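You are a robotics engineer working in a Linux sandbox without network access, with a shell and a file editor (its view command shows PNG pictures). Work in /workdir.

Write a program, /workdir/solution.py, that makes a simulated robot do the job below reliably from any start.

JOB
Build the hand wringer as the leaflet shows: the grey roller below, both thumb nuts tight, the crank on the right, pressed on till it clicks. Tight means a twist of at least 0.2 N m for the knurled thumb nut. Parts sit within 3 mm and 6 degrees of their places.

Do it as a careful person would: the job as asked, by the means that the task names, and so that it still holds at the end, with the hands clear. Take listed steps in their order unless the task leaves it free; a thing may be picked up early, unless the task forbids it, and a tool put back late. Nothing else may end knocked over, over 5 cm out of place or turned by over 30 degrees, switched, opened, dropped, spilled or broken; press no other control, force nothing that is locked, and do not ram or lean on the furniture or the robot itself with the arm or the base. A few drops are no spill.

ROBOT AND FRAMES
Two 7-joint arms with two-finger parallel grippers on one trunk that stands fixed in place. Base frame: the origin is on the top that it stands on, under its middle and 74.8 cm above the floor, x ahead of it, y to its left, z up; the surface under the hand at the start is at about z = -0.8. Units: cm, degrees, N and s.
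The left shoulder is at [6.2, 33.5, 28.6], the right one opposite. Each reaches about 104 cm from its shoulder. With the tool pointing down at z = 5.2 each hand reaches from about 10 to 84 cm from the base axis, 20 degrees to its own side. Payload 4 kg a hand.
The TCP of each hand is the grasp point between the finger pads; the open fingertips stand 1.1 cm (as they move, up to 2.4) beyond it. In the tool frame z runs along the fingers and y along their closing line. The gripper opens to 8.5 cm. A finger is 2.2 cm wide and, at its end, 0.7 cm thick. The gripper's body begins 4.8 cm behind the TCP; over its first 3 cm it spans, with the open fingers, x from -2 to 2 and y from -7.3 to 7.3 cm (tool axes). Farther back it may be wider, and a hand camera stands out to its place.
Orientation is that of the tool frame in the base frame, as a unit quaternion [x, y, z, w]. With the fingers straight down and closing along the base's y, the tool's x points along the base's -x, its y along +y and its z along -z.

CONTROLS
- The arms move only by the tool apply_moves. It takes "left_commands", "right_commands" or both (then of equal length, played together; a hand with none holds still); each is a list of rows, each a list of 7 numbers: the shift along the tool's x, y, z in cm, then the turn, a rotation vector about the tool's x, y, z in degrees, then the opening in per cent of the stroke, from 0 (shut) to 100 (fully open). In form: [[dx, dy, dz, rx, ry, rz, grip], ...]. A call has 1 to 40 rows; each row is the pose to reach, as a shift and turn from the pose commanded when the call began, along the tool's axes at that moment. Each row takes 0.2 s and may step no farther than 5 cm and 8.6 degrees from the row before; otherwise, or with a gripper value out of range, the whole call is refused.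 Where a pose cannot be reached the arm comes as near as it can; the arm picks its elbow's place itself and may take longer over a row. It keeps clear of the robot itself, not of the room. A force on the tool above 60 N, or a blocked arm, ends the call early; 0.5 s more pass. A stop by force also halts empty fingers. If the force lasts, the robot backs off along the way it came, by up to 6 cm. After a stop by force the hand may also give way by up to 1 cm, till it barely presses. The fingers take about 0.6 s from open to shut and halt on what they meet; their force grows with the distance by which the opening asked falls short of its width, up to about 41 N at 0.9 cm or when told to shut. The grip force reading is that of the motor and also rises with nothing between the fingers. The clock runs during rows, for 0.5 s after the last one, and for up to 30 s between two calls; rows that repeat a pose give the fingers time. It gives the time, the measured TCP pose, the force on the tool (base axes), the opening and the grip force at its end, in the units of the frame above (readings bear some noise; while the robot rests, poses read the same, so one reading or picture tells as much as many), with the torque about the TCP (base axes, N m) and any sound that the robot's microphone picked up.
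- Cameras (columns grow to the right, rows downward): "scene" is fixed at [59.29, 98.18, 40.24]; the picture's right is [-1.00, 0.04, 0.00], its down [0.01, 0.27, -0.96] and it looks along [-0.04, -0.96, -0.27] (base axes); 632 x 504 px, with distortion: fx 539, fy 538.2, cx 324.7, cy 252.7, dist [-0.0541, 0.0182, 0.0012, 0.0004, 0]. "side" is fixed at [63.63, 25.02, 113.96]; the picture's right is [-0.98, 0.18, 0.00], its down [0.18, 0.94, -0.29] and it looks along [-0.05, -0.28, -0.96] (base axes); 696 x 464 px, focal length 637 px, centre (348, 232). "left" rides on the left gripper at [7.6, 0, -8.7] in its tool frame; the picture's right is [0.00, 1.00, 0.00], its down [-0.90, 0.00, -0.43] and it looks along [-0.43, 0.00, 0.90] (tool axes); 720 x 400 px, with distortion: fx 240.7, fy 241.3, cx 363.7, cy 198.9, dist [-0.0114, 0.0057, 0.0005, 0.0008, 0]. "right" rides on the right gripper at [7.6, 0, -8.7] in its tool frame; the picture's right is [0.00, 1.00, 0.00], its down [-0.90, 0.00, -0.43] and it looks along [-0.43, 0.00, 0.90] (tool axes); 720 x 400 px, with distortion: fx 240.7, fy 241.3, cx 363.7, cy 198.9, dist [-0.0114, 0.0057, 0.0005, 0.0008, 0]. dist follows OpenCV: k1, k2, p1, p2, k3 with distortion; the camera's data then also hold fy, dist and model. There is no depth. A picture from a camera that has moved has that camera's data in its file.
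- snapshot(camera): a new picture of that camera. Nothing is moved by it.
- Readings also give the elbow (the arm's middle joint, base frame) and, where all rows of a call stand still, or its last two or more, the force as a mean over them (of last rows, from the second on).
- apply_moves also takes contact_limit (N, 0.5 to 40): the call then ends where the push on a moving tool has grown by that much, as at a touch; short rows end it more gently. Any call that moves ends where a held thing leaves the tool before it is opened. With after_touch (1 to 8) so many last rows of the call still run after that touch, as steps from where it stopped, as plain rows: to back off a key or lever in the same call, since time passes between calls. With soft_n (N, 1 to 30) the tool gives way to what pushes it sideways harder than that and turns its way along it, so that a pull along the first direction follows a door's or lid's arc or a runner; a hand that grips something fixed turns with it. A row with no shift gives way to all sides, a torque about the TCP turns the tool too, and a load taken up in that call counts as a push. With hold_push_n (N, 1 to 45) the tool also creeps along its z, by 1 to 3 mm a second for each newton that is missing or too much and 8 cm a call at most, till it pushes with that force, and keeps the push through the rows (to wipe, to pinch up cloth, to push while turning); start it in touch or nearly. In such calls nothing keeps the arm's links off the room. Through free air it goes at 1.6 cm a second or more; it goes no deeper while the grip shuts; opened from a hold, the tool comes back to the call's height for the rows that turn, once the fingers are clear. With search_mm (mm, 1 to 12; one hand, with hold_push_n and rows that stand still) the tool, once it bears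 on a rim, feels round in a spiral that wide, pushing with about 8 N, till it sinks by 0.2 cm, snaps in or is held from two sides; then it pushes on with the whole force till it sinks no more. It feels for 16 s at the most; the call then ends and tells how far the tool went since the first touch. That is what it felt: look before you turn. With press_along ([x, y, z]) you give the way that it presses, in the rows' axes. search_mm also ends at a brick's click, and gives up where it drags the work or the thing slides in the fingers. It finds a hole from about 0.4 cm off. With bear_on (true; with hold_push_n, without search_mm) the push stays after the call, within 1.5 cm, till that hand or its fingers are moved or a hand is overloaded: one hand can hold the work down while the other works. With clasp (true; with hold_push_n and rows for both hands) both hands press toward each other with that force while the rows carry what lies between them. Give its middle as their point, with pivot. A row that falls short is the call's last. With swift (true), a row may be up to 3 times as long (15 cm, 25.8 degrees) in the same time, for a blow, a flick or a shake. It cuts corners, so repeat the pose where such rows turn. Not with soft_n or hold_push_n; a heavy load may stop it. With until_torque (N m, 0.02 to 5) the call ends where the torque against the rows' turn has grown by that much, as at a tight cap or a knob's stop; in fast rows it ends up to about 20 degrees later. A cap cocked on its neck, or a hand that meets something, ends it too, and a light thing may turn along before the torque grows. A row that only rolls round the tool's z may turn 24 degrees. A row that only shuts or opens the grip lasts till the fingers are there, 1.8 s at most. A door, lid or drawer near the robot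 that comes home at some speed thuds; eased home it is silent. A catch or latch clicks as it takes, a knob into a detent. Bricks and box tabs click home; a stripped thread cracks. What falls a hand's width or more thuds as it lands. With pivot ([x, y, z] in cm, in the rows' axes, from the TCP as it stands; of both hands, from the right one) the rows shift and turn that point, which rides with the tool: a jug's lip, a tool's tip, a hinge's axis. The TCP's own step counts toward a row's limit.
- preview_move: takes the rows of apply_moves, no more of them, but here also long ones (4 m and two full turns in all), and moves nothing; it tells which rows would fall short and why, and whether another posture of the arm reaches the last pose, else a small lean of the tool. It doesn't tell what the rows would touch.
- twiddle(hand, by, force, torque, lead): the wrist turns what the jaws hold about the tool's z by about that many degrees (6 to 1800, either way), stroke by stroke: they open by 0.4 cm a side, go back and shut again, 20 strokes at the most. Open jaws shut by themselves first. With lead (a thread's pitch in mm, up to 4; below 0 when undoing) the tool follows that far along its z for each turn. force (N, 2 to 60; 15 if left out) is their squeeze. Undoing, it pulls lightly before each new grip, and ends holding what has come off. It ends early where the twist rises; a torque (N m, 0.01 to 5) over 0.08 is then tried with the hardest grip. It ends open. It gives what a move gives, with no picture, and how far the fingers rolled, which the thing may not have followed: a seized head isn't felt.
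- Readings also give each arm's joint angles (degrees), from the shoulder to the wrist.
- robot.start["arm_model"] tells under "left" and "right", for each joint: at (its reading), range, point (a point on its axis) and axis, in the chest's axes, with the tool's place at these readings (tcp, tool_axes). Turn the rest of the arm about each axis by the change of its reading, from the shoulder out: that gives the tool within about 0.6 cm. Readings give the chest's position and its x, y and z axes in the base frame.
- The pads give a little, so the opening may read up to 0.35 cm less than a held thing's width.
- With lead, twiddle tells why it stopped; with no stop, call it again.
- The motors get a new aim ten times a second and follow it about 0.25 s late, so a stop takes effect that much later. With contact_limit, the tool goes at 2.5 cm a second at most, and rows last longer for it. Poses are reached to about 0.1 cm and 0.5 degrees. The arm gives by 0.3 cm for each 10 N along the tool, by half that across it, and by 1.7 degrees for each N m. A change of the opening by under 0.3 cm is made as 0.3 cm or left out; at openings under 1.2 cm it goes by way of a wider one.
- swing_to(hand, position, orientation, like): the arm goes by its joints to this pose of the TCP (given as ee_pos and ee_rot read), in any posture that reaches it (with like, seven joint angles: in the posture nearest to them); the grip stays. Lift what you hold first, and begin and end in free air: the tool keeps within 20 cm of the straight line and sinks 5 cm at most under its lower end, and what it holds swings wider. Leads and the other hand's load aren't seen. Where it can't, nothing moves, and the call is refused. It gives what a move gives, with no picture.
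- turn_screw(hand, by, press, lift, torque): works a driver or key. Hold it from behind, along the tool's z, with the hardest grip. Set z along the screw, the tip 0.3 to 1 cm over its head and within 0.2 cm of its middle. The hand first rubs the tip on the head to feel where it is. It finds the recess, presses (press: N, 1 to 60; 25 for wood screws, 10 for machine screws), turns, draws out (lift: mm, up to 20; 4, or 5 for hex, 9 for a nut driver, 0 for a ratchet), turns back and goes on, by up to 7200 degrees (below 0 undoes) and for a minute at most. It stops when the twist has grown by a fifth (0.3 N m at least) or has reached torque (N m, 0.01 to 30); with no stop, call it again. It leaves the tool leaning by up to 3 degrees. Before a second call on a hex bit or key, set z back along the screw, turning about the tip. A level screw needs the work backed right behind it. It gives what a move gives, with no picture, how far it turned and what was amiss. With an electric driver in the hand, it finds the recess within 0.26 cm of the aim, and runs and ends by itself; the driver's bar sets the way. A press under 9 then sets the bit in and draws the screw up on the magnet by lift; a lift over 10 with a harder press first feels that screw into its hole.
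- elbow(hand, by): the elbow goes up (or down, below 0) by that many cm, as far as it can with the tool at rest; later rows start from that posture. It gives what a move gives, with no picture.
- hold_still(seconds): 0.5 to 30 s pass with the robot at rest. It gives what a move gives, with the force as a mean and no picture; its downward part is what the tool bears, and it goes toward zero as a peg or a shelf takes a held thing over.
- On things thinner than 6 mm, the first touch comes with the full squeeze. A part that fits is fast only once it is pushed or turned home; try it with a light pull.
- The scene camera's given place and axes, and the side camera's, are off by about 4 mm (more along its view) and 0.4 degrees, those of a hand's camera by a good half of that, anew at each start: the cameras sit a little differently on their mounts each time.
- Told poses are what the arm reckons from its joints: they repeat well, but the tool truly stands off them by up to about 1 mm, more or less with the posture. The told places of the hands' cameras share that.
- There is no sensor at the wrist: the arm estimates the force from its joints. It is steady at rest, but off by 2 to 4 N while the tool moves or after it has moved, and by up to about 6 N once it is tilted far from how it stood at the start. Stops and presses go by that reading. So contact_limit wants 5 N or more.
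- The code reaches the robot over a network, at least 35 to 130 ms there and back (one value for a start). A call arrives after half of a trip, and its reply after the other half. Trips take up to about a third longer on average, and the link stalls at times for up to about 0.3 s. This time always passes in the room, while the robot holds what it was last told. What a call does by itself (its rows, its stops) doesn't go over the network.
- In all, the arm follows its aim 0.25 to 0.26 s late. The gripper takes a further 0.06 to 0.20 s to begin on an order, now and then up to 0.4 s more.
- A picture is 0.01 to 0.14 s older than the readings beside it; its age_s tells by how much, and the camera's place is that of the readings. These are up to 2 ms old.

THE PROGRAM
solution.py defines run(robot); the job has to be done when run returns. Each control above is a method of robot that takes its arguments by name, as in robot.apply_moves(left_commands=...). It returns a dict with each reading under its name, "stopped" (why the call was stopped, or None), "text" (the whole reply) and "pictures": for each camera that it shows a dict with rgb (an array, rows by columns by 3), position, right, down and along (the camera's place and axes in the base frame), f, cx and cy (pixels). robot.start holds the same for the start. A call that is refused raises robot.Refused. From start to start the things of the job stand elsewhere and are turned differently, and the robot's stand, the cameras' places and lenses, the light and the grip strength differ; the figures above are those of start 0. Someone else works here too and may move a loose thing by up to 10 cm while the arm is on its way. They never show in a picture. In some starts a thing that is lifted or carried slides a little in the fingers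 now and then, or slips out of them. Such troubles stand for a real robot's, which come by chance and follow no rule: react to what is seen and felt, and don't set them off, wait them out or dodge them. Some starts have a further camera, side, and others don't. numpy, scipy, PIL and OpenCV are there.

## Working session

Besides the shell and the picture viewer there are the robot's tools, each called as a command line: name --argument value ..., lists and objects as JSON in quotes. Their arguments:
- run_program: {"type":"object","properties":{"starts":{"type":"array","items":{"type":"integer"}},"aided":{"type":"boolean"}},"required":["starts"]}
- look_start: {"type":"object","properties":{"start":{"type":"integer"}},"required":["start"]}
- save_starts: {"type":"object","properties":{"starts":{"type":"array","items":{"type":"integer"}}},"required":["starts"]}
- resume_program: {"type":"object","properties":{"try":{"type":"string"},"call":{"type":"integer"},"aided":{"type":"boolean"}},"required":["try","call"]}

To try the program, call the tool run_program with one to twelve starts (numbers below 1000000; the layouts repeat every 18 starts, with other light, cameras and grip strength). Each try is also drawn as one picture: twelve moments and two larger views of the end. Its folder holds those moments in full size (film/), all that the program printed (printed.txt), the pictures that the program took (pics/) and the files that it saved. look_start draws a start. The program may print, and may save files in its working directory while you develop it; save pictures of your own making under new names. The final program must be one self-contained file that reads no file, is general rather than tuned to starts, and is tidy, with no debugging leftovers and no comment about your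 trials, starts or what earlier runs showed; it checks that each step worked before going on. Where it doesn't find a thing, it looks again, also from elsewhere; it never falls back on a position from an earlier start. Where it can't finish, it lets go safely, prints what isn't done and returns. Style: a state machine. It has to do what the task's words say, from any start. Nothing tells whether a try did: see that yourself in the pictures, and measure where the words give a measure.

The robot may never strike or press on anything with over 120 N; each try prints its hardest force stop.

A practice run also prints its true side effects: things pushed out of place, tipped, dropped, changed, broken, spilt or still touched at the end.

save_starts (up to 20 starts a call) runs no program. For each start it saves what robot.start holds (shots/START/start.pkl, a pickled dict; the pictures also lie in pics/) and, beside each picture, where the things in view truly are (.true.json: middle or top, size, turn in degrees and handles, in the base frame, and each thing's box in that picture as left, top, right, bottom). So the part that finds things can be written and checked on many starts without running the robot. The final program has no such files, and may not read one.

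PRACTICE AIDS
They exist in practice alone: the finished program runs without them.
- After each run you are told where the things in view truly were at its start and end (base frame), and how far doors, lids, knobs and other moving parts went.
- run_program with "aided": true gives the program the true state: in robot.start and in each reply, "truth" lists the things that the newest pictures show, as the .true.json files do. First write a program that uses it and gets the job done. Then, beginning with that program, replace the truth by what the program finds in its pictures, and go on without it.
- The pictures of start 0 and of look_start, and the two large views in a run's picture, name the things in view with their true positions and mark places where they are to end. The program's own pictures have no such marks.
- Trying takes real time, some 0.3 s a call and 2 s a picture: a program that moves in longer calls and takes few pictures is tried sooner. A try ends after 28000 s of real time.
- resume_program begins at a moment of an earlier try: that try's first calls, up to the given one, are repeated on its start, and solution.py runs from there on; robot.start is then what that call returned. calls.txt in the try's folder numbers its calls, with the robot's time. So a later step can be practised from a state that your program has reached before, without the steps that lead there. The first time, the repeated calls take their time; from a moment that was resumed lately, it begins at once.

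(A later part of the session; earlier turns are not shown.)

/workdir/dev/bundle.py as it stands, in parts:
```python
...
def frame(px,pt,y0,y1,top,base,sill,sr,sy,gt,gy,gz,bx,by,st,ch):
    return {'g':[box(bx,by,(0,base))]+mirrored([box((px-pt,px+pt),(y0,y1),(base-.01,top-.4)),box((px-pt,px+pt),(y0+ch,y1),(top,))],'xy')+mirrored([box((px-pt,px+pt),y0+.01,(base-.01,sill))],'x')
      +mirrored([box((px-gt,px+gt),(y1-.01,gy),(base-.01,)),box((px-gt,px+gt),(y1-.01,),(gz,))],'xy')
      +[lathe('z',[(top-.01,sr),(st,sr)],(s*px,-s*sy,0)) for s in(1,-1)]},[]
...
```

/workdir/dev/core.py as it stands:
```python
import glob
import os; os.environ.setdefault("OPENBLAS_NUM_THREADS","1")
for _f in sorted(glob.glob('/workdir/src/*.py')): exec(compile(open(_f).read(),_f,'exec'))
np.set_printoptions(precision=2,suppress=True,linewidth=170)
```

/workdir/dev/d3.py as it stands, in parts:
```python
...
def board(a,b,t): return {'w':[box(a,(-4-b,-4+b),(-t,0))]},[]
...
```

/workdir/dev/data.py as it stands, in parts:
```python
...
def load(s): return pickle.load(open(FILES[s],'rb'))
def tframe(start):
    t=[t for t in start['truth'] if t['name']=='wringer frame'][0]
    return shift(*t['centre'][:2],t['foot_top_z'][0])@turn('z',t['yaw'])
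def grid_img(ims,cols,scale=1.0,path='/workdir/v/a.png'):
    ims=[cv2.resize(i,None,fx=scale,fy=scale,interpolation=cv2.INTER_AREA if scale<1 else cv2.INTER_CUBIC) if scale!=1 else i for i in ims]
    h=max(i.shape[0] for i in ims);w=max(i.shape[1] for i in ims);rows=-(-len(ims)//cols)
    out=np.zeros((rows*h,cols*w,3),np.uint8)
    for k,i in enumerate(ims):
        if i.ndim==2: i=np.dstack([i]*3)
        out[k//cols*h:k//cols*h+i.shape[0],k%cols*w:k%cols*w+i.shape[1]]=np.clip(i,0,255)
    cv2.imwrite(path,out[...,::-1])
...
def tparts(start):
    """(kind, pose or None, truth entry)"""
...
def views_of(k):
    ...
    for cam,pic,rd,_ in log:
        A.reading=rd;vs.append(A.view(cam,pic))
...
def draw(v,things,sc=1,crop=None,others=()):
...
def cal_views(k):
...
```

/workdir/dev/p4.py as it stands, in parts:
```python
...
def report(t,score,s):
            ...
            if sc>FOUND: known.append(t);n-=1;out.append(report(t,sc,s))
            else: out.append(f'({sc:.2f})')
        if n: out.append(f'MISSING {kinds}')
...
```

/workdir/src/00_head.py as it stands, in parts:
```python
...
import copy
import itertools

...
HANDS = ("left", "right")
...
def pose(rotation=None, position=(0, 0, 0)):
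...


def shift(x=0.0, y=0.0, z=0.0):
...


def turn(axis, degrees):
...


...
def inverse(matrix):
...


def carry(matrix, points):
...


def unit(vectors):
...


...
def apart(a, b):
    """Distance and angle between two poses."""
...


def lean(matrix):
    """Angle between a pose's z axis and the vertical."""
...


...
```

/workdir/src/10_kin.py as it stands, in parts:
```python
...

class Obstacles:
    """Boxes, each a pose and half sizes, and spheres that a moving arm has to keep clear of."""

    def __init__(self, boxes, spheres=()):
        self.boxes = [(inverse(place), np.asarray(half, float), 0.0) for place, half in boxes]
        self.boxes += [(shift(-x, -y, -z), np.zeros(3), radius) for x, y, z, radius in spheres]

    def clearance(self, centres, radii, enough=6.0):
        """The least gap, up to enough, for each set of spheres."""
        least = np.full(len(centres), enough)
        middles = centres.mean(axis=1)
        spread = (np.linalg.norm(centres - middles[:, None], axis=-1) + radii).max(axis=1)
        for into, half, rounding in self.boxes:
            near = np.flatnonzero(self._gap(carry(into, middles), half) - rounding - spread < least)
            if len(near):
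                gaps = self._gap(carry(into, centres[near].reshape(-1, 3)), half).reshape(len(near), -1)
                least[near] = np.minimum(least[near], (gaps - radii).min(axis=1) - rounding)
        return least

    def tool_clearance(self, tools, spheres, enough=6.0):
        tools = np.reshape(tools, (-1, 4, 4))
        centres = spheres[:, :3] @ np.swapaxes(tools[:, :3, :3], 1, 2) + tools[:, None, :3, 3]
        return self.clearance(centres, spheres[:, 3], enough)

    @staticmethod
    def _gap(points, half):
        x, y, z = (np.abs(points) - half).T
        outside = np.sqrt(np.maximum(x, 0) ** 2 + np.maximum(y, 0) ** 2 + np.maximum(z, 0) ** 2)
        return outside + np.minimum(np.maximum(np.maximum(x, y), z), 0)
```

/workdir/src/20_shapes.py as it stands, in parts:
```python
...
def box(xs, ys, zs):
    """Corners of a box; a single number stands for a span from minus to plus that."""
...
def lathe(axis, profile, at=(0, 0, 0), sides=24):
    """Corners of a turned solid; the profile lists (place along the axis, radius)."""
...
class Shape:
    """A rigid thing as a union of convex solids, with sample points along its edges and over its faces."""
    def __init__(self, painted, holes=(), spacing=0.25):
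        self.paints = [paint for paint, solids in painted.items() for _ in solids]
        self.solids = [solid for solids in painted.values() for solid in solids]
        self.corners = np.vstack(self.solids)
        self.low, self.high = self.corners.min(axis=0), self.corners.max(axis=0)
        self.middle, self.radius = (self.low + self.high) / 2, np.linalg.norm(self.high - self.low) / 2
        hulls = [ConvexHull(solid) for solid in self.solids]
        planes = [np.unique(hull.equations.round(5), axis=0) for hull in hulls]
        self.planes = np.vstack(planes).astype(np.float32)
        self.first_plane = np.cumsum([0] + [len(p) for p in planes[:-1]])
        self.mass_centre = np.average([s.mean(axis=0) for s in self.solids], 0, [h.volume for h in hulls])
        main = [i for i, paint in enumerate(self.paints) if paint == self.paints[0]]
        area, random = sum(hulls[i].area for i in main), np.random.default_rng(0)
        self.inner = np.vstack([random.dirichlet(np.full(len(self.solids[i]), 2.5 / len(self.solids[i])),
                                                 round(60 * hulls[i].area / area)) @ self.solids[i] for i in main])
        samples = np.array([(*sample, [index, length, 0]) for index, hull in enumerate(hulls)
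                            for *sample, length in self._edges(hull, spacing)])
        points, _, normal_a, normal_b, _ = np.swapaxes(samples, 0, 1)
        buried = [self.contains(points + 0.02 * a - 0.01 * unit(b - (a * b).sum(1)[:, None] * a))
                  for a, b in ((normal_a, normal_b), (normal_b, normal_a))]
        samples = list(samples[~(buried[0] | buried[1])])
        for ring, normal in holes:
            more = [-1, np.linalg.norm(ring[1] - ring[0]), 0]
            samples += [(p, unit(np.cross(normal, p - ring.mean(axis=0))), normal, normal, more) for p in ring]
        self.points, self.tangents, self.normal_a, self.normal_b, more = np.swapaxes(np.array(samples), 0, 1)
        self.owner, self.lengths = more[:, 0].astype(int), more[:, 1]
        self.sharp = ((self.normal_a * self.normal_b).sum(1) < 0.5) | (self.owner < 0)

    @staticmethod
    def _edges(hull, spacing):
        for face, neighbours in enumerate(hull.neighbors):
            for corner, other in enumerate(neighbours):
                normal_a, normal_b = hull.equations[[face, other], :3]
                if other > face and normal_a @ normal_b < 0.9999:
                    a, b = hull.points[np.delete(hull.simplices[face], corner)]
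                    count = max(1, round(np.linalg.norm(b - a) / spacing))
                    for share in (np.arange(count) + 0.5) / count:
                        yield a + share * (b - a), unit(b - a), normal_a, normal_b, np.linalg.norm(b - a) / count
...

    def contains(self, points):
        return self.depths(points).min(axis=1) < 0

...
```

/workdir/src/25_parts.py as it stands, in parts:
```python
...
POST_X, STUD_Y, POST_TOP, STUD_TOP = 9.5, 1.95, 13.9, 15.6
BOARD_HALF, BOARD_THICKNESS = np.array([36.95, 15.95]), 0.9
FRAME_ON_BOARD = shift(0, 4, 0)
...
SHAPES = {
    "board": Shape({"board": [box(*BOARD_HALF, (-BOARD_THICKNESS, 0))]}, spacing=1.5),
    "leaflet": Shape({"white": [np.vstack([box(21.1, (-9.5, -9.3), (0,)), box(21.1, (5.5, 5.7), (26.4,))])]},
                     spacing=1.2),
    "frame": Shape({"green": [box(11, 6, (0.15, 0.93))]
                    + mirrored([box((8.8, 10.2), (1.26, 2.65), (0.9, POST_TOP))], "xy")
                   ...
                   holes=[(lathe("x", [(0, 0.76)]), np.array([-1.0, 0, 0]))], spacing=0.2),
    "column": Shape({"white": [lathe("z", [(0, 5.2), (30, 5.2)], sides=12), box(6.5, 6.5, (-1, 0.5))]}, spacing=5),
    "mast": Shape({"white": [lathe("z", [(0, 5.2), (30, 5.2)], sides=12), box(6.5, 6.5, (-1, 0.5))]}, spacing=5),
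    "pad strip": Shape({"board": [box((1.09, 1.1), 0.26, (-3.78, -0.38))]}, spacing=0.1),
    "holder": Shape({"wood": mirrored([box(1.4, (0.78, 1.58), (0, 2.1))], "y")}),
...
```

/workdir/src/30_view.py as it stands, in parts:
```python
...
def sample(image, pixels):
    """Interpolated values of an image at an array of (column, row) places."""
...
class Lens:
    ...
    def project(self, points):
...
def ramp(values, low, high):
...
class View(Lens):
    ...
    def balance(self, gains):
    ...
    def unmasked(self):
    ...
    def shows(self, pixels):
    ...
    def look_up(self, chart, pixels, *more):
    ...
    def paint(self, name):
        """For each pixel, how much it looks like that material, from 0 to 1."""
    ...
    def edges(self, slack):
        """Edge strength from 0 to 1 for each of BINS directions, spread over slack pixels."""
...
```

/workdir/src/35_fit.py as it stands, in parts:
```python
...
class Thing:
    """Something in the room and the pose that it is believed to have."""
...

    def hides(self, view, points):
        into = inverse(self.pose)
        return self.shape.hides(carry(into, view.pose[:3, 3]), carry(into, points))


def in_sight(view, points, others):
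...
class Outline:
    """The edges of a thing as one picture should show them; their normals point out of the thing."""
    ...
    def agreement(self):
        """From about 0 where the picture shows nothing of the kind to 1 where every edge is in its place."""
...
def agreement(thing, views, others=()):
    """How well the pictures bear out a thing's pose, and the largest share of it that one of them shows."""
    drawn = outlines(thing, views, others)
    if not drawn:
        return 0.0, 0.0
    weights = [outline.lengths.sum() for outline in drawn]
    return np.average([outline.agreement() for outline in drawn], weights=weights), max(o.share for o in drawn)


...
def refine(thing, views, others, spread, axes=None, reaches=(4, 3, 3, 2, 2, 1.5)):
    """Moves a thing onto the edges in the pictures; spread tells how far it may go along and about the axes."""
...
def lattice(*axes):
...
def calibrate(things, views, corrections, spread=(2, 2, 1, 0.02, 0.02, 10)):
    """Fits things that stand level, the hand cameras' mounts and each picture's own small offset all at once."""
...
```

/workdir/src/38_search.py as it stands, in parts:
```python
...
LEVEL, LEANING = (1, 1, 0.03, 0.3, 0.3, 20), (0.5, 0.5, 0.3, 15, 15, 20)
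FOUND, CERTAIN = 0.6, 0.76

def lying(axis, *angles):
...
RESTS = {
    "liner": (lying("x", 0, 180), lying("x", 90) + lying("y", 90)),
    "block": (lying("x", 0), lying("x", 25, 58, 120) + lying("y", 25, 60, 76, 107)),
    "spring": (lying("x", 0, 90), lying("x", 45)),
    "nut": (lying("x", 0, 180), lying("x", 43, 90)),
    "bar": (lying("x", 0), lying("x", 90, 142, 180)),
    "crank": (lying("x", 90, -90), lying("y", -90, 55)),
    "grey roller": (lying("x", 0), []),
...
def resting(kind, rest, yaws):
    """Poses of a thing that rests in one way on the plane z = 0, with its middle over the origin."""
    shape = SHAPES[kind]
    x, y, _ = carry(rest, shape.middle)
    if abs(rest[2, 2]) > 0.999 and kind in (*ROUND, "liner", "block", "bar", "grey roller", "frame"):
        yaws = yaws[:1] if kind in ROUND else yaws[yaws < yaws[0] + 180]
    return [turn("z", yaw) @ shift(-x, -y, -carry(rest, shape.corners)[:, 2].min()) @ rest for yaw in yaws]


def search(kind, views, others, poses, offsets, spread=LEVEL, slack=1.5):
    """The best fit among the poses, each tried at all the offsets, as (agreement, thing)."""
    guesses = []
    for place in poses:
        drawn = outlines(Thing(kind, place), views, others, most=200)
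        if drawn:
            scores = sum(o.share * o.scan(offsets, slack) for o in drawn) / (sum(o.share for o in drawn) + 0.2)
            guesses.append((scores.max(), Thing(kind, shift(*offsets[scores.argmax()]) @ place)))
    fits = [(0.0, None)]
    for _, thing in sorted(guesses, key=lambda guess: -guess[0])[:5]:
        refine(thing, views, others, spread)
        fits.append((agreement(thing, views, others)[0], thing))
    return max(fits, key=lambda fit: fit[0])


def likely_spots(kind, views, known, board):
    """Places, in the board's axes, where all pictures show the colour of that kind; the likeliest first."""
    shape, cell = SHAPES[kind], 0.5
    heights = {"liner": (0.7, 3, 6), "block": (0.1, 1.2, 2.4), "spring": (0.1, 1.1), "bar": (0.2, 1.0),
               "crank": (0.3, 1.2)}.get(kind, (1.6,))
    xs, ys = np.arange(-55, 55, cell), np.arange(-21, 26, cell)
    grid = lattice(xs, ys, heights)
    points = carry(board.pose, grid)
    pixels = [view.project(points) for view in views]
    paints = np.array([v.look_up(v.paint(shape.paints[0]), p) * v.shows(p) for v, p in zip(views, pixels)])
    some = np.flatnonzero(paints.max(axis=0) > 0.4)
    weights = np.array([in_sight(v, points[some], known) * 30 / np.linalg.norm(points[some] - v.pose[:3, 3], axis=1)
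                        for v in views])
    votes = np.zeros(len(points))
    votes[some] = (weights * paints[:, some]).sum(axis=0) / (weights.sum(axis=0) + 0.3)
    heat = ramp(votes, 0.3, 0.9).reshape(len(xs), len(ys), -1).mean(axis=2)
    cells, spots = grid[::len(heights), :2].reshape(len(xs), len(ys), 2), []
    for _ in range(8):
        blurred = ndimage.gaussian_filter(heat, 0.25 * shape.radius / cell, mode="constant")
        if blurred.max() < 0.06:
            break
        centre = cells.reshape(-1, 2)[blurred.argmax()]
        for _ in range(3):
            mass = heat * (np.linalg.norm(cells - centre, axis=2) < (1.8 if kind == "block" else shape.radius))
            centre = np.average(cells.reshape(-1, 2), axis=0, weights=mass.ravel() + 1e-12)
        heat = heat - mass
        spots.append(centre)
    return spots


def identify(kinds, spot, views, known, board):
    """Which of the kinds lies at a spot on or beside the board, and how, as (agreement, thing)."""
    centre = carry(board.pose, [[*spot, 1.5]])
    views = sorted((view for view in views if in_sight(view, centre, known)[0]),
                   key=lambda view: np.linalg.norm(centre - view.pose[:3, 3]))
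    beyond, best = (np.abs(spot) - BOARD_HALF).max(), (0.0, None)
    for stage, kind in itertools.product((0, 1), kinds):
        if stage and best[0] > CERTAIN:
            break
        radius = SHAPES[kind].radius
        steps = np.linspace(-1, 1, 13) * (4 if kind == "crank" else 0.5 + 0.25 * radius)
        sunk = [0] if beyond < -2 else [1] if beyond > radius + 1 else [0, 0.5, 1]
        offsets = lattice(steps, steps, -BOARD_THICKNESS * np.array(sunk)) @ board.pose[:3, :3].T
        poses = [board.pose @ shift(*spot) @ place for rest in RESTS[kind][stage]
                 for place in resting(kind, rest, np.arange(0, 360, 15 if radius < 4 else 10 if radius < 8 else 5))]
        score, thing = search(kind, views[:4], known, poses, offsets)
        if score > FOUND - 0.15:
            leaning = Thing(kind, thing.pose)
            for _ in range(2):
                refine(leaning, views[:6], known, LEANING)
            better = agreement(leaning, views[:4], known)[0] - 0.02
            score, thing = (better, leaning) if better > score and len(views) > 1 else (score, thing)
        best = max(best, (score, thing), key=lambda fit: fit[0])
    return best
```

View /workdir/v/a.png

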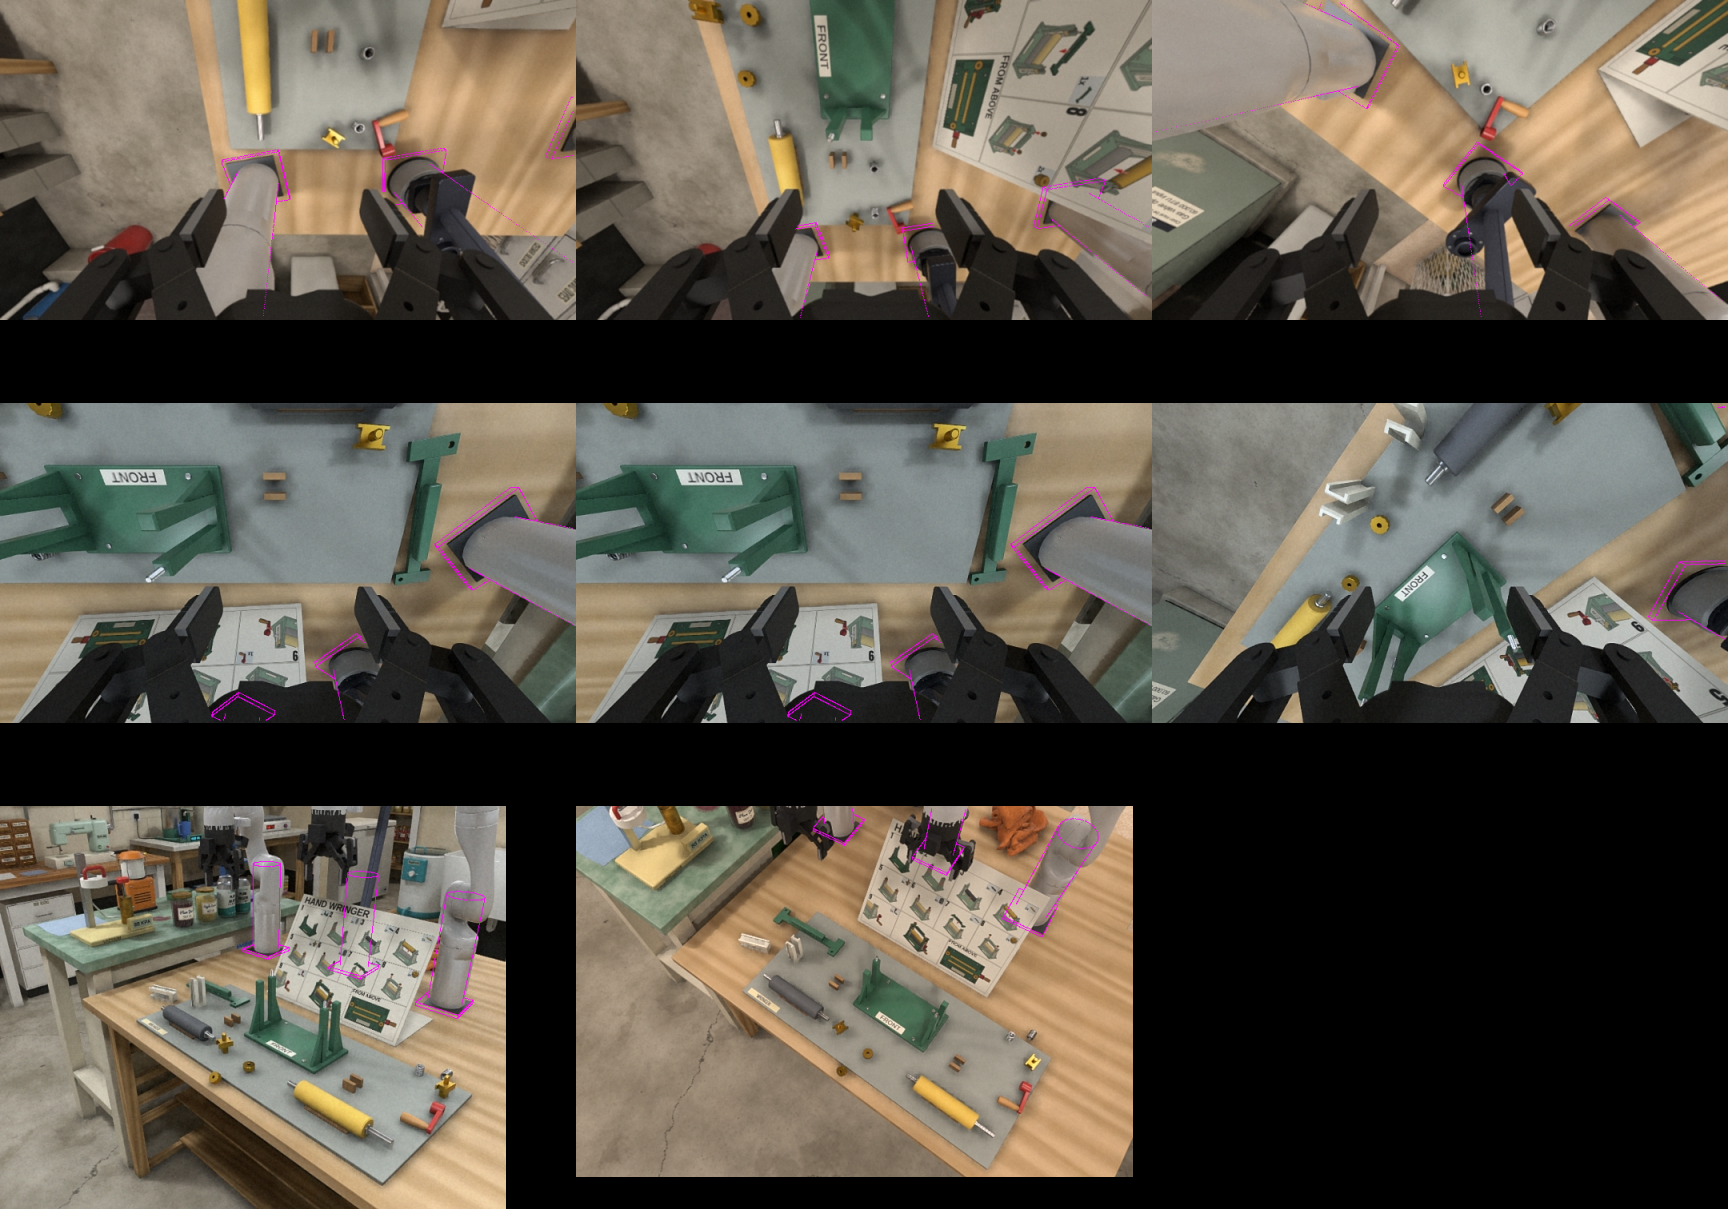

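```bash
cd /workdir/dev; cat > p7.py <<'E'
from data import *
SHAPES['mast']=Shape({"white": [lathe("z", [(-1, 6), (10, 6)], sides=24), box(4, 4, (10, 20)),box(3.9,3.9,(20,30)),box(3.8,3.8,(30,40)),box(3.7,3.7,(40,60))]}, spacing=.3)
ims=[];t=Thing('mast',np.eye(4))
for k,c in ((1,'scene'),(7,'scene'),(4,'scene'),(7,'side'),(0,'side')):
    s,A,sv,vs=views_of(k);v=[v for v in sv if v.camera==c][0].unmasked()
    ims.append(np.clip(draw(v,[t],3,((0,0,25),110))[:,150:-150]*1.4,0,255))
grid_img(ims,5,.9)
E
python3 p7.py
```

```text
(no output)
```

View /workdir/v/a.png

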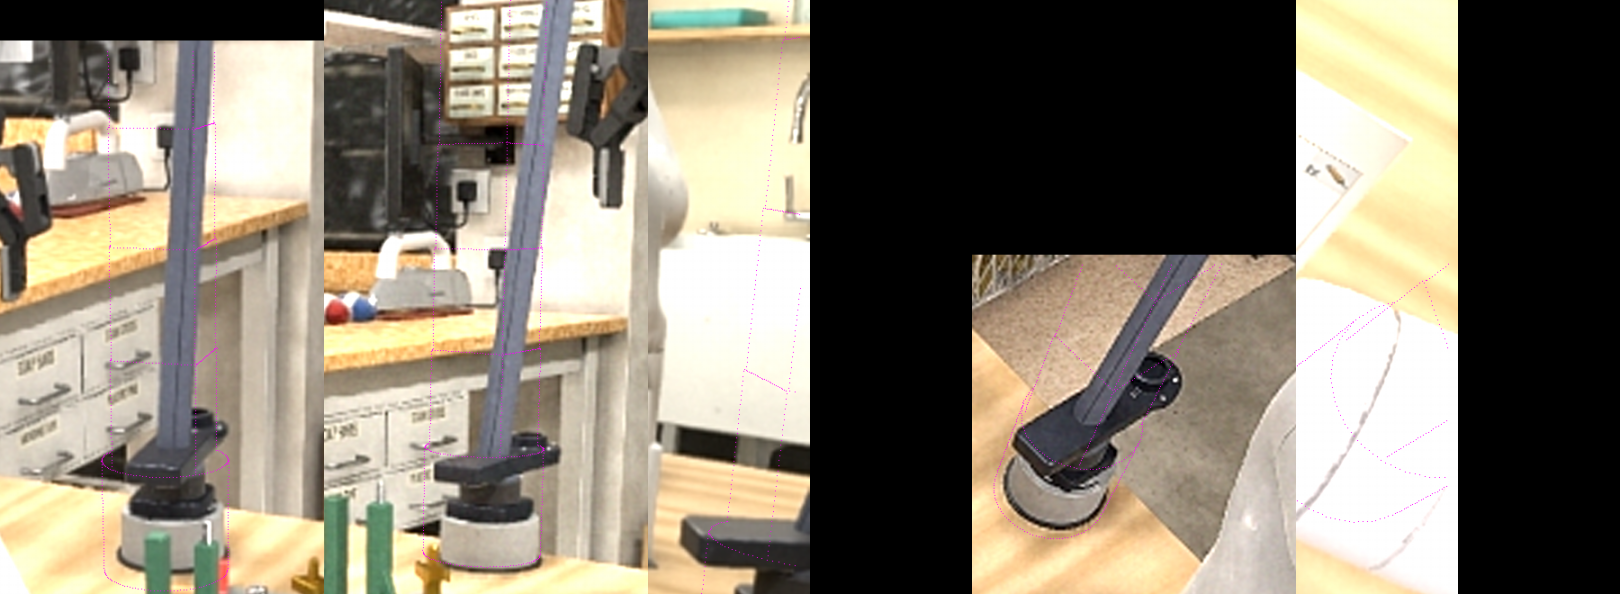

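```bash
cd /workdir && python3 - <<'E'
s=open('src/25_parts.py').read()
i=s.index('    "column"');j=s.index('    "pad strip"')
s=s[:i]+'''    "column": Shape({"white": [lathe("z", [(0, 5.0), (33, 5.0)], sides=12), box(5.6, 5.6, (-1, 0.3))]}, spacing=5),
    "mast": Shape({"white": [lathe("z", [(-1, 5.6), (8, 5.6)], sides=12), box((-9, 7.5), 4, (8, 12)),
                             box((-5, 2), 2, (12, 90))]}, spacing=5),
'''+s[j:]
open('src/25_parts.py','w').write(s)

s=open('src/10_kin.py').read()
i=s.index('class Obstacles');j=s.index('    def tool_clearance')
s=s[:i]+'''class Obstacles:
    """Things, boxes (a pose and half sizes) and spheres that a moving arm has to keep clear of."""

    def __init__(self, things=(), boxes=(), spheres=()):
        self.boxes = [(inverse(t.pose @ shift(*t.shape.middle)), t.shape.high - t.shape.middle, 0.0, t.shape)
                      for t in things]
        self.boxes += [(inverse(place), np.asarray(half, float), 0.0, None) for place, half in boxes]
        self.boxes += [(shift(-x, -y, -z), np.zeros(3), radius, None) for x, y, z, radius in spheres]

    def clearance(self, centres, radii, enough=3.0):
        """The least gap, up to enough, for each set of spheres."""
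        least = np.full(len(centres), float(enough))
        middles = centres.mean(axis=1)
        spread = (np.linalg.norm(centres - middles[:, None], axis=-1) + radii).max(axis=1)
        for into, half, rounding, shape in self.boxes:
            near = np.flatnonzero(self._gap(carry(into, middles), half) - rounding - spread < least)
            if len(near):
                local, sizes = carry(into, centres[near].reshape(-1, 3)), np.tile(radii, len(near)) + rounding
                gaps = self._gap(local, half) - sizes
                close = gaps < enough
                if shape is not None and close.any():
                    gaps[close] = shape.distances(local[close]) - sizes[close]
                least[near] = np.minimum(least[near], gaps.reshape(len(near), -1).min(axis=1))
        return least

'''+s[j:]
s=s.replace("def tool_clearance(self, tools, spheres, enough=6.0)","def tool_clearance(self, tools, spheres, enough=3.0)")
open('src/10_kin.py','w').write(s)

s=open('src/20_shapes.py').read()
s=s.replace('''    def contains(self, points):''','''    def distances(self, points):
        """A close lower bound on each point's distance from the shape."""
        boxed = [np.linalg.norm(points - np.clip(points, s.min(axis=0), s.max(axis=0)), axis=1) for s in self.solids]
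        depths = self.depths(points)
        return np.where(depths > 0, np.maximum(depths, np.transpose(boxed)), depths).min(axis=1)

    def contains(self, points):''')
s=s.replace('''    @staticmethod
    def _edges(hull''','''        scattered, gaps = [], np.full(len(self.points), np.inf)
        while gaps.max() > 0.3 + 0.1 * self.radius:
            scattered.append(self.points[gaps.argmax()])
            gaps = np.minimum(gaps, np.linalg.norm(self.points - scattered[-1], axis=1))
        self.scattered = np.array(scattered)

    def spheres(self, place):
        """Small spheres (x, y, z, radius) scattered over the shape's edges."""
        return np.c_[carry(place, self.scattered), np.full(len(self.scattered), 0.2)]

    @staticmethod
    def _edges(hull''').replace("(self.owner < 0)\n\n        scattered","(self.owner < 0)\n        scattered")
s=s.replace('''        self.mass_centre = np.average([s.mean(axis=0) for s in self.solids], 0, [h.volume for h in hulls])
''','')
open('src/20_shapes.py','w').write(s)

s=open('src/35_fit.py').read()
s=s.replace('''    def hides(self, view, points):
        into = inverse(self.pose)
        return self.shape.hides(carry(into, view.pose[:3, 3]), carry(into, points))
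''','''    def hides(self, view, points, behind=0.0):
        """Whether the thing covers the points, or those that lie so much farther along the same rays."""
        eye, local = (carry(inverse(self.pose), p) for p in (view.pose[:3, 3], points))
        return self.shape.hides(eye, local + behind * unit(local - eye))
''')
s=s.replace('''    weights = [outline.lengths.sum() for outline in drawn]
    return np.average([outline.agreement() for outline in drawn], weights=weights), max(o.share for o in drawn)''','''    weights = [outline.lengths.sum() for outline in drawn]
    return np.average([outline.agreement() for outline in drawn], weights=weights), max(o.share for o in drawn)''')
open('src/35_fit.py','w').write(s)

s=open('src/38_search.py').read()
s=s.replace('lying("x", 43, 90)','lying("x", 46, 90)').replace('"crank": (lying("x", 90, -90),','"crank": ([turn("y", -2.3) @ rest for rest in lying("x", 86, -86)],')
s=s.replace("[:5]:\n        refine(thing, views, others, spread)\n        fits.append((agreement(thing, views, others)[0], thing))","[:3]:\n        refine(thing, views, others, spread, axes, (3 * slack, 3 * slack, 2 * slack, 3, 2, 2, 1.5))\n        score, share = agreement(thing, views, others)\n        fits.append((score * min(1.0, 0.4 + 2 * share), thing))")
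s=s.replace("spread=LEVEL, slack=1.5):","spread=LEVEL, axes=None, slack=1.5):")
s=s.replace('''    weights = np.array([in_sight(v, points[some], known) * 30 / np.linalg.norm(points[some] - v.pose[:3, 3], axis=1)
                        for v in views])
''','''    weights = np.array([v.shows(p[some]) * v.focal[0] / 8 / np.linalg.norm(points[some] - v.pose[:3, 3], axis=1)
                        for v, p in zip(views, pixels)])
    for (index, view), thing in itertools.product(enumerate(views), known):
        weights[index] *= ~thing.hides(view, points[some], 99 if thing.shape.paints[0] == shape.paints[0] else 1.5)
''')
s=s.replace("heat = ramp(votes, 0.3, 0.9).reshape(len(xs), len(ys), -1).mean(axis=2)","heat = ramp(votes, 0.3, 0.9).reshape(len(xs), len(ys), -1)\n    heat = (np.minimum.accumulate(heat, axis=2) if kind == \"liner\" else heat).mean(axis=2)")
s=s.replace('"liner": (0.7, 3, 6)','"liner": (0.6, 1.0, 3, 6)').replace('"crank": (0.3, 1.2)}','"crank": (0.3, 1.2), "frame": (1.0,)}').replace("np.arange(-21, 26, cell)","np.arange(-20, 26, cell)")
i=s.index("    for stage, kind in itertools")
s=s[:i]+'''    for stage, kind in itertools.product((0, 1), kinds):
        if stage and best[0] > CERTAIN:
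            break
        radius = SHAPES[kind].radius
        steps = np.linspace(-1, 1, 15) * (0.5 + 0.3 * radius)
        sunk = [0] if beyond < -2 else [1] if beyond > radius + 1 else [0, 0.5, 1]
        offsets = lattice(steps, steps, -BOARD_THICKNESS * np.array(sunk)) @ board.pose[:3, :3].T
        for rest in RESTS[kind][stage]:
            poses = resting(kind, rest, np.arange(0, 360, 15 if radius < 4 else 10 if radius < 8 else 5))
            score, thing = search(kind, views[:4], known, board.pose @ shift(*spot) @ poses, offsets)
            if score > max(FOUND, best[0]) - 0.15 and len(views) > 1:
                leaning = Thing(kind, thing.pose)
                for _ in range(2):
                    refine(leaning, views[:6], known, LEANING)
                best = max(best, (agreement(leaning, views[:4], known)[0] - 0.02, leaning), key=lambda fit: fit[0])
            best = max(best, (score, thing), key=lambda fit: fit[0])
    return best
'''
s=s.replace("x, y, _ = carry(rest, shape.middle)","x, y, _ = carry(rest, shape.inner.mean(axis=0) if kind in (\"crank\", \"yellow roller\") else shape.middle)")
s=s.replace("FOUND, CERTAIN = 0.6, 0.76","FOUND, CERTAIN = 0.62, 0.8")
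open('src/38_search.py','w').write(s)
E
cat > src/40_scene.py <<'E'

# ---------------------------------------------------------------- what is known of the room

class Scene:
    """The frame, what stands round it, the loose parts and those already fitted."""

    SEARCH_ORDER = (("yellow roller",), ("grey roller",), ("bar",), ("crank",), ("liner",), ("block", "nut"), ("spring",))

    def __init__(self, shoulders):
        self.fixed = [Thing("mast", np.eye(4))] + [Thing("column", shift(x, y)) for x, y, _ in shoulders]
        self.board = self.frame = self.leaflet = None
        self.loose = []
        self.fitted = {}

    def things(self, without=None):
        fitted = [Thing(seat.kind, self.frame.pose @ place) for seat, place in self.fitted.items()]
        return [t for t in (self.frame, self.leaflet, *self.fixed, *fitted, *self.loose) if t not in (None, without)]

    def ground(self):
        """The board and the table, as boxes."""
        return [(self.board.pose @ shift(z=-5), (*BOARD_HALF, 5)),
                (self.board.pose @ shift(z=-5 - BOARD_THICKNESS), (150, 150, 5))]

    def unexplored(self):
        """Boxes over the space that the cameras have not shown to be free."""
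        boxes = [(self.board.pose @ shift(x), (40, 150, 21)) for x in (-97, 97)]
        boxes.append((self.board.pose @ shift(y=85), (150, 40, 21)))
        if self.leaflet is None:
            boxes.append((self.board.pose @ shift(0, 27, 11) @ turn("x", -30), (36, 5, 16)))
        return boxes

    def find_frame(self, views):
        """Looks for the frame anywhere in front of the robot; returns whether it was found."""
        area = self.board or Thing("board", shift(52, 0, 0.4) @ turn("z", 90))
        known = [t for t in (self.leaflet, *self.fixed, *self.loose) if t is not None]
        steps, heights = np.linspace(-4.5, 4.5, 15), (0,) if self.board else (-0.8, 0, 0.8)
        best = (0.0, None)
        for spot in likely_spots("frame", views, known, area)[:2]:
            poses = area.pose @ shift(*spot) @ resting("frame", np.eye(4), np.arange(-90, 90, 5))
            best = max(best, search("frame", views, known, poses, lattice(steps, steps, heights), slack=2.5,
                                    spread=LEVEL if self.board else (2, 2, 0.3, 0.02, 0.02, 20)), key=lambda fit: fit[0])
        if best[0] > 0.5:
            self.frame = best[1]
        return best[0] > 0.5

    def find_front(self, views):
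        """Turns the frame's pose so that its FRONT label faces -y; returns whether the pictures show the label."""
        label, greens = lattice(np.linspace(-3, 3, 9), (-4.9, -4.5, -4.1), (0.95,)), []
        for place in (self.frame.pose, self.frame.pose @ turn("z", 180)):
            points = carry(place, label)
            seen = np.concatenate([view.look_up(view.paint("green"), view.project(points))
                                   [in_sight(view, points, [self.frame])] for view in views])
            greens.append((seen.sum() + 5) / (len(seen) + 10))
        if abs(greens[0] - greens[1]) < 0.3:
            return False
        self.frame.pose = self.frame.pose @ turn("z", 180 * np.argmin(greens))
        self.board = Thing("board", self.frame.pose @ inverse(FRAME_ON_BOARD))
        return True

    def board_colour(self, views):
        points = carry(self.board.pose, lattice(np.arange(-35, 36), np.arange(-14, 15), (0,)))
        colours = np.vstack([sample(view.raw, view.project(points[in_sight(view, points, [self.frame])]))
                             for view in views]) + 1.0
        red, _, blue = np.log(colours / colours[:, 1:2]).T
        return np.median(colours[np.argsort(np.hypot(red, blue + 0.06))[:len(colours) * 3 // 4]], axis=0)

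    def find_fixtures(self, views):
        """The two wooden holders on the board, and the leaflet behind it."""
        for x in (-19, 19):
            steps = np.linspace(-2, 2, 15)
            score, holder = search("holder", views, self.things(), [self.board.pose @ shift(x, 0.5)],
                                   lattice(steps, steps, (0,)))
            self.fixed += [holder] * int(score > 0.4)
        self.find_leaflet(views)

    def find_leaflet(self, views):
        self.leaflet = None
        poses = [self.board.pose @ shift(x, y, -BOARD_THICKNESS) @ turn("z", yaw)
                 for x, y, yaw in lattice(np.arange(-18, 19, 6), (26, 32, 38), np.arange(-18, 19, 6))]
        middle = Thing("leaflet", poses[len(poses) // 2])
        views = sorted(views, key=lambda view: -Outline(middle, view).share)[:4]
        steps = np.linspace(-3, 3, 9)
        score, leaflet = search("leaflet", views, [self.frame], poses, lattice(steps, steps, (0,)), slack=4)
        self.leaflet_score=score
        if score > 0.4:
            self.leaflet = leaflet

    def missing(self):
        """How many parts of each kind are neither fitted nor known to lie somewhere."""
        return Counter(seat.kind for seat in SEATS if seat not in self.fitted) - Counter(t.kind for t in self.loose)

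    def find_parts(self, views):
        for kinds in self.SEARCH_ORDER:
            wanted = Counter({kind: self.missing()[kind] for kind in kinds})
            if not wanted.total():
                continue
            fits, sure = [], []
            for spot in likely_spots(kinds[0], views, self.things(), self.board):
                open_kinds = list(wanted - Counter(thing.kind for thing in sure))
                score, thing = identify(open_kinds, spot, views, self.things() + sure, self.board)
                fits += [(score, thing)] * int(score > FOUND)
                sure += [thing] * int(score > CERTAIN - 0.05)
                if DEBUG and open_kinds: DEBUG.append((score, thing))
            for _, thing in sorted(fits, key=lambda fit: -fit[0]):
                inner = carry(thing.pose, thing.shape.inner)
                taken = any((t.shape.distances(carry(inverse(t.pose), inner)) < 0.1).mean() > 0.15 for t in self.things())
                if self.missing()[thing.kind] and not taken:
                    self.loose.append(thing)
DEBUG=[]
E
cat >> src/25_parts.py <<'E'

# Where each part belongs in the frame's axes, in the leaflet's order, and the height at which it starts to go in.
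Seat = namedtuple("Seat", "name kind position entry")
SIDES = (("left", -1), ("right", 1))
SEATS = (
    *(Seat(f"{name} liner", "liner", (side * POST_X, 0, 2.2), POST_TOP) for name, side in SIDES),
    Seat("grey roller", "grey roller", (0, 0, 4.0), POST_TOP + 0.6),
    Seat("yellow roller", "yellow roller", (0, 0, 8.0), POST_TOP + 0.6),
    *(Seat(f"{name} pressure block", "block", (side * POST_X, 0, 8.6), POST_TOP - 1.0) for name, side in SIDES),
    *(Seat(f"{name} spring", "spring", (side * POST_X, 0, 11.68), 13.6) for name, side in SIDES),
    Seat("top bar", "bar", (0, 0, POST_TOP), STUD_TOP),
    *(Seat(f"{name} thumb nut", "nut", (side * POST_X, -side * STUD_Y, 14.7), STUD_TOP) for name, side in SIDES),
    Seat("crank", "crank", (10.85, 0, 8.0), 12.8),
)
E
sed -i 's/^import itertools$/import itertools\nfrom collections import Counter, namedtuple/' src/00_head.py
cd dev && cat > p8.py <<'E'
from data import *
from p4 import report
import time,sys,core
for k in map(int,sys.argv[1:]):
    s,A,sv,vs=views_of(k);F=tframe(s);t0=time.time();S=Scene([A.kinematics[h].shoulder for h in HANDS]);sv=[v for v in sv if v.camera!='side']
    ok=S.find_frame(sv) and S.find_front(sv)
    if not ok: print(k,'no frame',S.frame);continue
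    e=apart(S.frame.pose,F);fs=agreement(S.frame,sv)[0]
    for c in ('left','right','scene'):
        g=128/S.board_colour([v for v in sv+vs if v.camera==c])
        for v in sv+vs:
            if v.camera==c: v.balance(g)
    calibrate([S.frame,S.board],[v for v in vs+sv if v.camera in HANDS],A.corrections);t1=time.time()
    S.find_fixtures(sv+vs);t=[t for t in s['truth'] if 'leaflet' in t['name']][0];L=shift(*t['centre'][:2],F[2,3]-.9)@turn('z',t['yaw']);t2=time.time()
    core.DEBUG[:]=[0];S.find_parts(vs)
    print(k,f'{t1-t0:.0f}+{t2-t1:.0f}+{time.time()-t2:.0f}s F{fs:.2f}',np.array([*e,*apart(S.frame.pose,F)]),f'L{S.leaflet_score:.2f}',S.leaflet and np.array(apart(S.leaflet.pose,L)).round(1),len(S.fixed),'|'.join(report(t,sc,s) if t in S.loose else f'({sc:.2f})' for sc,t in core.DEBUG[1:] if sc>.5 and (sc<.78 or '!' in report(t,sc,s))),dict(S.missing()) or '',flush=True)
    pickle.dump(([(t.kind,t.pose) for t in [S.board]+S.things()],A.corrections,s),open(f'/workdir/dev/scenes/{k}.pkl','wb'))
E
mkdir -p scenes; cat > both.sh <<'E'
(python3 $1 0 1 2 4 5 6 7 8 9 > /tmp/a.txt 2>&1 &  python3 $1 10 11 12 13 14 15 16 17 39 > /tmp/b.txt 2>&1; wait); cat /tmp/a.txt /tmp/b.txt
E
sh both.sh p8.py
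```

```text
0 3+1+44s F0.67 [0.68 1.06 0.11 0.69] L0.56 [0.4 1.5] 5 bar 0.75|liner 0.69|(0.54)|(0.73)|nut 0.77|(0.50)|block 0.73 
1 3+1+15s F0.72 [0.51 0.59 0.06 0.29] L0.63 [0.1 1.3] 5 block 0.77|spring 0.78|spring 0.77 
2 3+1+10s F0.79 [0.47 0.09 0.13 0.2 ] L0.65 [0.4 1.6] 5 spring 0.77 
4 3+1+20s F0.76 [0.28 0.76 0.08 0.42] L0.69 [0.3 0.1] 5 spring 0.75|spring 0.74|(0.63)|(0.61)|(0.61)|(0.56) 
5 3+1+30s F0.70 [0.36 1.51 0.07 0.5 ] L0.60 [0.3 1.2] 5 liner 0.73|(0.53)|block 0.77|block 0.76|spring 0.77 
6 3+1+20s F0.74 [0.18 0.89 0.11 0.46] L0.71 [0.5 1.7] 5 nut 0.76|nut 0.72|(0.69)|spring 0.78|spring 0.65 !!d54.44 yaw79 tilt90/0|(0.63)|(0.61)|(0.61) 
7 3+1+29s F0.62 [0.76 1.21 0.07 0.09] L0.63 [0.1 0.7] 5 liner 0.62 !!d0.95 yaw-1 tilt0/0|liner 0.76|block 0.76|nut 0.76|spring 0.78 
8 3+1+17s F0.77 [0.06 0.27 0.11 0.43] L0.72 [0.1 0.3] 5 block 0.75|nut 0.66|(0.71) 
9 3+1+16s F0.66 [1.11 1.15 0.09 0.37] L0.63 [11.   1.1] 5 (0.60)|block 0.77 
10 3+1+20s F0.67 [0.39 0.89 0.05 0.15] L0.69 [0.2 0.4] 5 block 0.76|spring 0.76|spring 0.75|(0.60)|(0.66)|(0.59)|(0.62) 
11 3+1+44s F0.71 [0.82 0.75 0.15 0.38] L0.55 [0.2 0.6] 5 block 0.73|block 0.77|nut 0.75|(0.66)|(0.61)|(0.53)|(0.65)|(0.54) {'liner': 1}
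12 3+1+14s F0.72 [0.86 1.1  0.05 0.52] L0.67 [0.2 1. ] 5 nut 0.78 
13 3+1+19s F0.78 [0.44 0.16 0.08 0.23] L0.62 [0.2 0.3] 5 liner 0.77|spring 0.77 
14 3+1+17s F0.72 [0.23 0.49 0.1  0.42] L0.78 [0.3 0.7] 5 crank 0.78|nut 0.74 !!d0.20 yaw-6 tilt0/43|(0.62)|spring 0.77|(0.53)|spring 0.75 
15 3+1+51s F0.63 [0.47 2.89 0.02 0.44] L0.51 [0.4 0.6] 5 grey r 0.78|liner 0.64 !!d0.99 yaw-0 tilt180/0|liner 0.70|block 0.72|nut 0.73|nut 0.72|(0.65)|(0.82)|spring 0.75|spring 0.71|(0.56)|(0.65)|(0.52)|(0.57) 
16 3+1+15s F0.70 [0.38 0.28 0.01 0.11] L0.69 [0.1 0.8] 5  
17 3+1+43s F0.71 [0.56 0.03 0.04 0.23] L0.65 [0.1 0.6] 5 bar 0.74|liner 0.74|(0.52)|block 0.77|block 0.75|(0.72)|spring 0.71 !!d0.28 yaw-27 tilt8/0|spring 0.63|(0.52)|(0.52)|(0.52)|(0.52)|(0.57)|(0.56) 
39 3+1+38s F0.78 [0.4  0.13 0.06 0.14] L0.57 [0.1 0.8] 5 liner 0.68|(0.59)|block 0.74|nut 0.69 !!d0.33 yaw29 tilt0/47|(0.61) {'liner': 1}
```

```bash
cd /workdir/dev && cat > p6.py <<'E'
from data import *
import sys
ims=[]
for k,kind,r,n in ((7,'liner',40,3),(15,'liner',40,3),(11,'liner',40,3),(39,'liner',40,3),(6,'spring',20,3),(17,'spring',20,3)):
    s,A,sv,vs,F=cal_views(k);th=[Thing(*a) for a in pickle.load(open(f'scenes/{k}.pkl','rb'))[0]]
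    mine=[t for t in th if t.kind==kind];c=max([Thing(kind,p if p is not None else shift(*q['centre'])) for kk,p,q in tparts(s) if kk==kind],key=lambda t:min(np.linalg.norm(t.middle-u.middle) for u in mine))
    vv=sorted([v for v in vs if in_sight(v,c.middle[None],th[1:3])[0]],key=lambda v:np.linalg.norm(v.pose[:3,3]-c.middle))
    print(k,carry(inverse(th[0].pose),c.middle),[round(agreement(c,[v],th[1:3])[0],2) for v in vv],np.round(likely_spots(kind,vs,[t for t in th[1:] if t.kind not in(kind,'spring')],th[0]),1).tolist())
    for v in (vv*4)[:n]: ims.append(draw(v,mine,120//r,(c.middle,r)))
    v=copy.copy(vv[0]);v.raw=np.uint8(np.dstack([v.paint(c.shape.paints[0])]*3)*255);ims.append(draw(v,[],120//r,(c.middle,r)))
grid_img(ims,8,.85)
for k in (14,39):
    s,A,sv,vs,F=cal_views(k);th=[Thing(*a) for a in pickle.load(open(f'scenes/{k}.pkl','rb'))[0]];q=[q for kk,p,q in tparts(s) if kk=='nut' and p is None][0]
    vv=sorted([v for v in vs if in_sight(v,np.array([q['centre']]),th[1:3])[0]],key=lambda v:np.linalg.norm(v.pose[:3,3]-q['centre']))[:4]
    for a in (0,46,90,134,180):
        sc,t=search('nut',vv,th[1:3],shift(*q['centre'][:2],F[2,3]-.9)@resting('nut',turn('x',a),np.arange(0,360,15)),lattice(*[np.linspace(-1,1,15)]*2,(0,.3,.6)),LEANING);print(k,a,round(sc,2),round(lean(t.pose)),t.middle-q['centre'],t.pose[:3,2]@F[:3,:3])
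E
python3 p6.py
```

```text
7 [ -7.56 -15.     4.15] [np.float64(0.73), np.float64(0.59), np.float64(0.67)] [[-7.4, -17.1], [-18.0, -3.9], [40.1, -19.7], [21.1, -19.6], [30.5, -19.6], [5.3, -19.6], [-16.0, -19.6], [-39.5, -19.7]]
15 [-21.57 -15.16   4.18] [np.float64(0.69), np.float64(0.68), np.float64(0.62), np.float64(0.65)] [[-22.2, -17.5], [-14.6, 3.0], [-14.1, -19.3], [-30.8, -19.3], [3.0, -19.5], [-6.5, -19.4], [-39.4, -19.6], [-48.0, -19.6]]
11 [-42.97  -4.14   4.41] [np.float64(0.22), np.float64(0.31), np.float64(0.25), np.float64(0.28)] [[-25.5, 0.6], [-47.2, -19.4], [-38.6, -19.6], [-30.1, -19.6], [-15.9, -19.7], [-4.8, -19.7], [5.9, -19.7], [-41.5, -3.8]]
39 [-25.51 -14.6    4.2 ] [np.float64(0.66), np.float64(0.64), np.float64(0.62), np.float64(0.65), np.float64(0.71)] [[0.8, -17.9], [-26.9, -17.1], [-34.2, -18.8], [-18.7, -19.4], [18.5, -19.4], [-10.1, -19.4], [9.3, -19.4], [27.3, -19.4]]
6 [17.45 10.51  1.11] [np.float64(0.79), np.float64(0.52), np.float64(0.58), np.float64(0.69)] [[21.4, 6.8], [-30.5, -14.4], [34.2, -9.7], [17.7, 11.0], [-28.2, -14.1], [32.2, -9.6], [12.4, -9.8], [-32.9, -14.2]]
17 [17.03 13.42  1.17] [np.float64(0.71), np.float64(0.76), np.float64(0.52)] [[17.3, 13.4], [16.2, 5.7], [0.0, -13.0], [-30.6, -14.4], [-15.9, -3.1], [-15.8, -11.3], [-1.5, -2.0], [1.8, -2.0]]
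14 0 0.75 7 [-0.04  0.03 -0.3 ] [-0.02 -0.13  0.99]
14 46 0.75 46 [ 0.14  0.16 -0.13] [-0.68  0.26  0.69]
14 90 0.72 84 [0.27 0.05 0.1 ] [-0.49  0.87  0.1 ]
14 134 0.74 141 [-0.16 -0.08  0.31] [ 0.28 -0.57 -0.77]
14 180 0.71 170 [0.07 0.01 0.23] [ 0.01  0.17 -0.99]
39 0 0.7 3 [ 0.12  0.06 -0.15] [-0.04 -0.05  1.  ]
39 46 0.7 62 [0.14 0.24 0.09] [-0.79  0.39  0.48]
39 90 0.67 97 [0.1  0.04 0.24] [-0.23  0.97 -0.13]
39 134 0.7 127 [0.01 0.21 0.31] [-0.64 -0.48 -0.6 ]
39 180 0.64 169 [0.04 0.   0.11] [ 0.1   0.15 -0.98]
```

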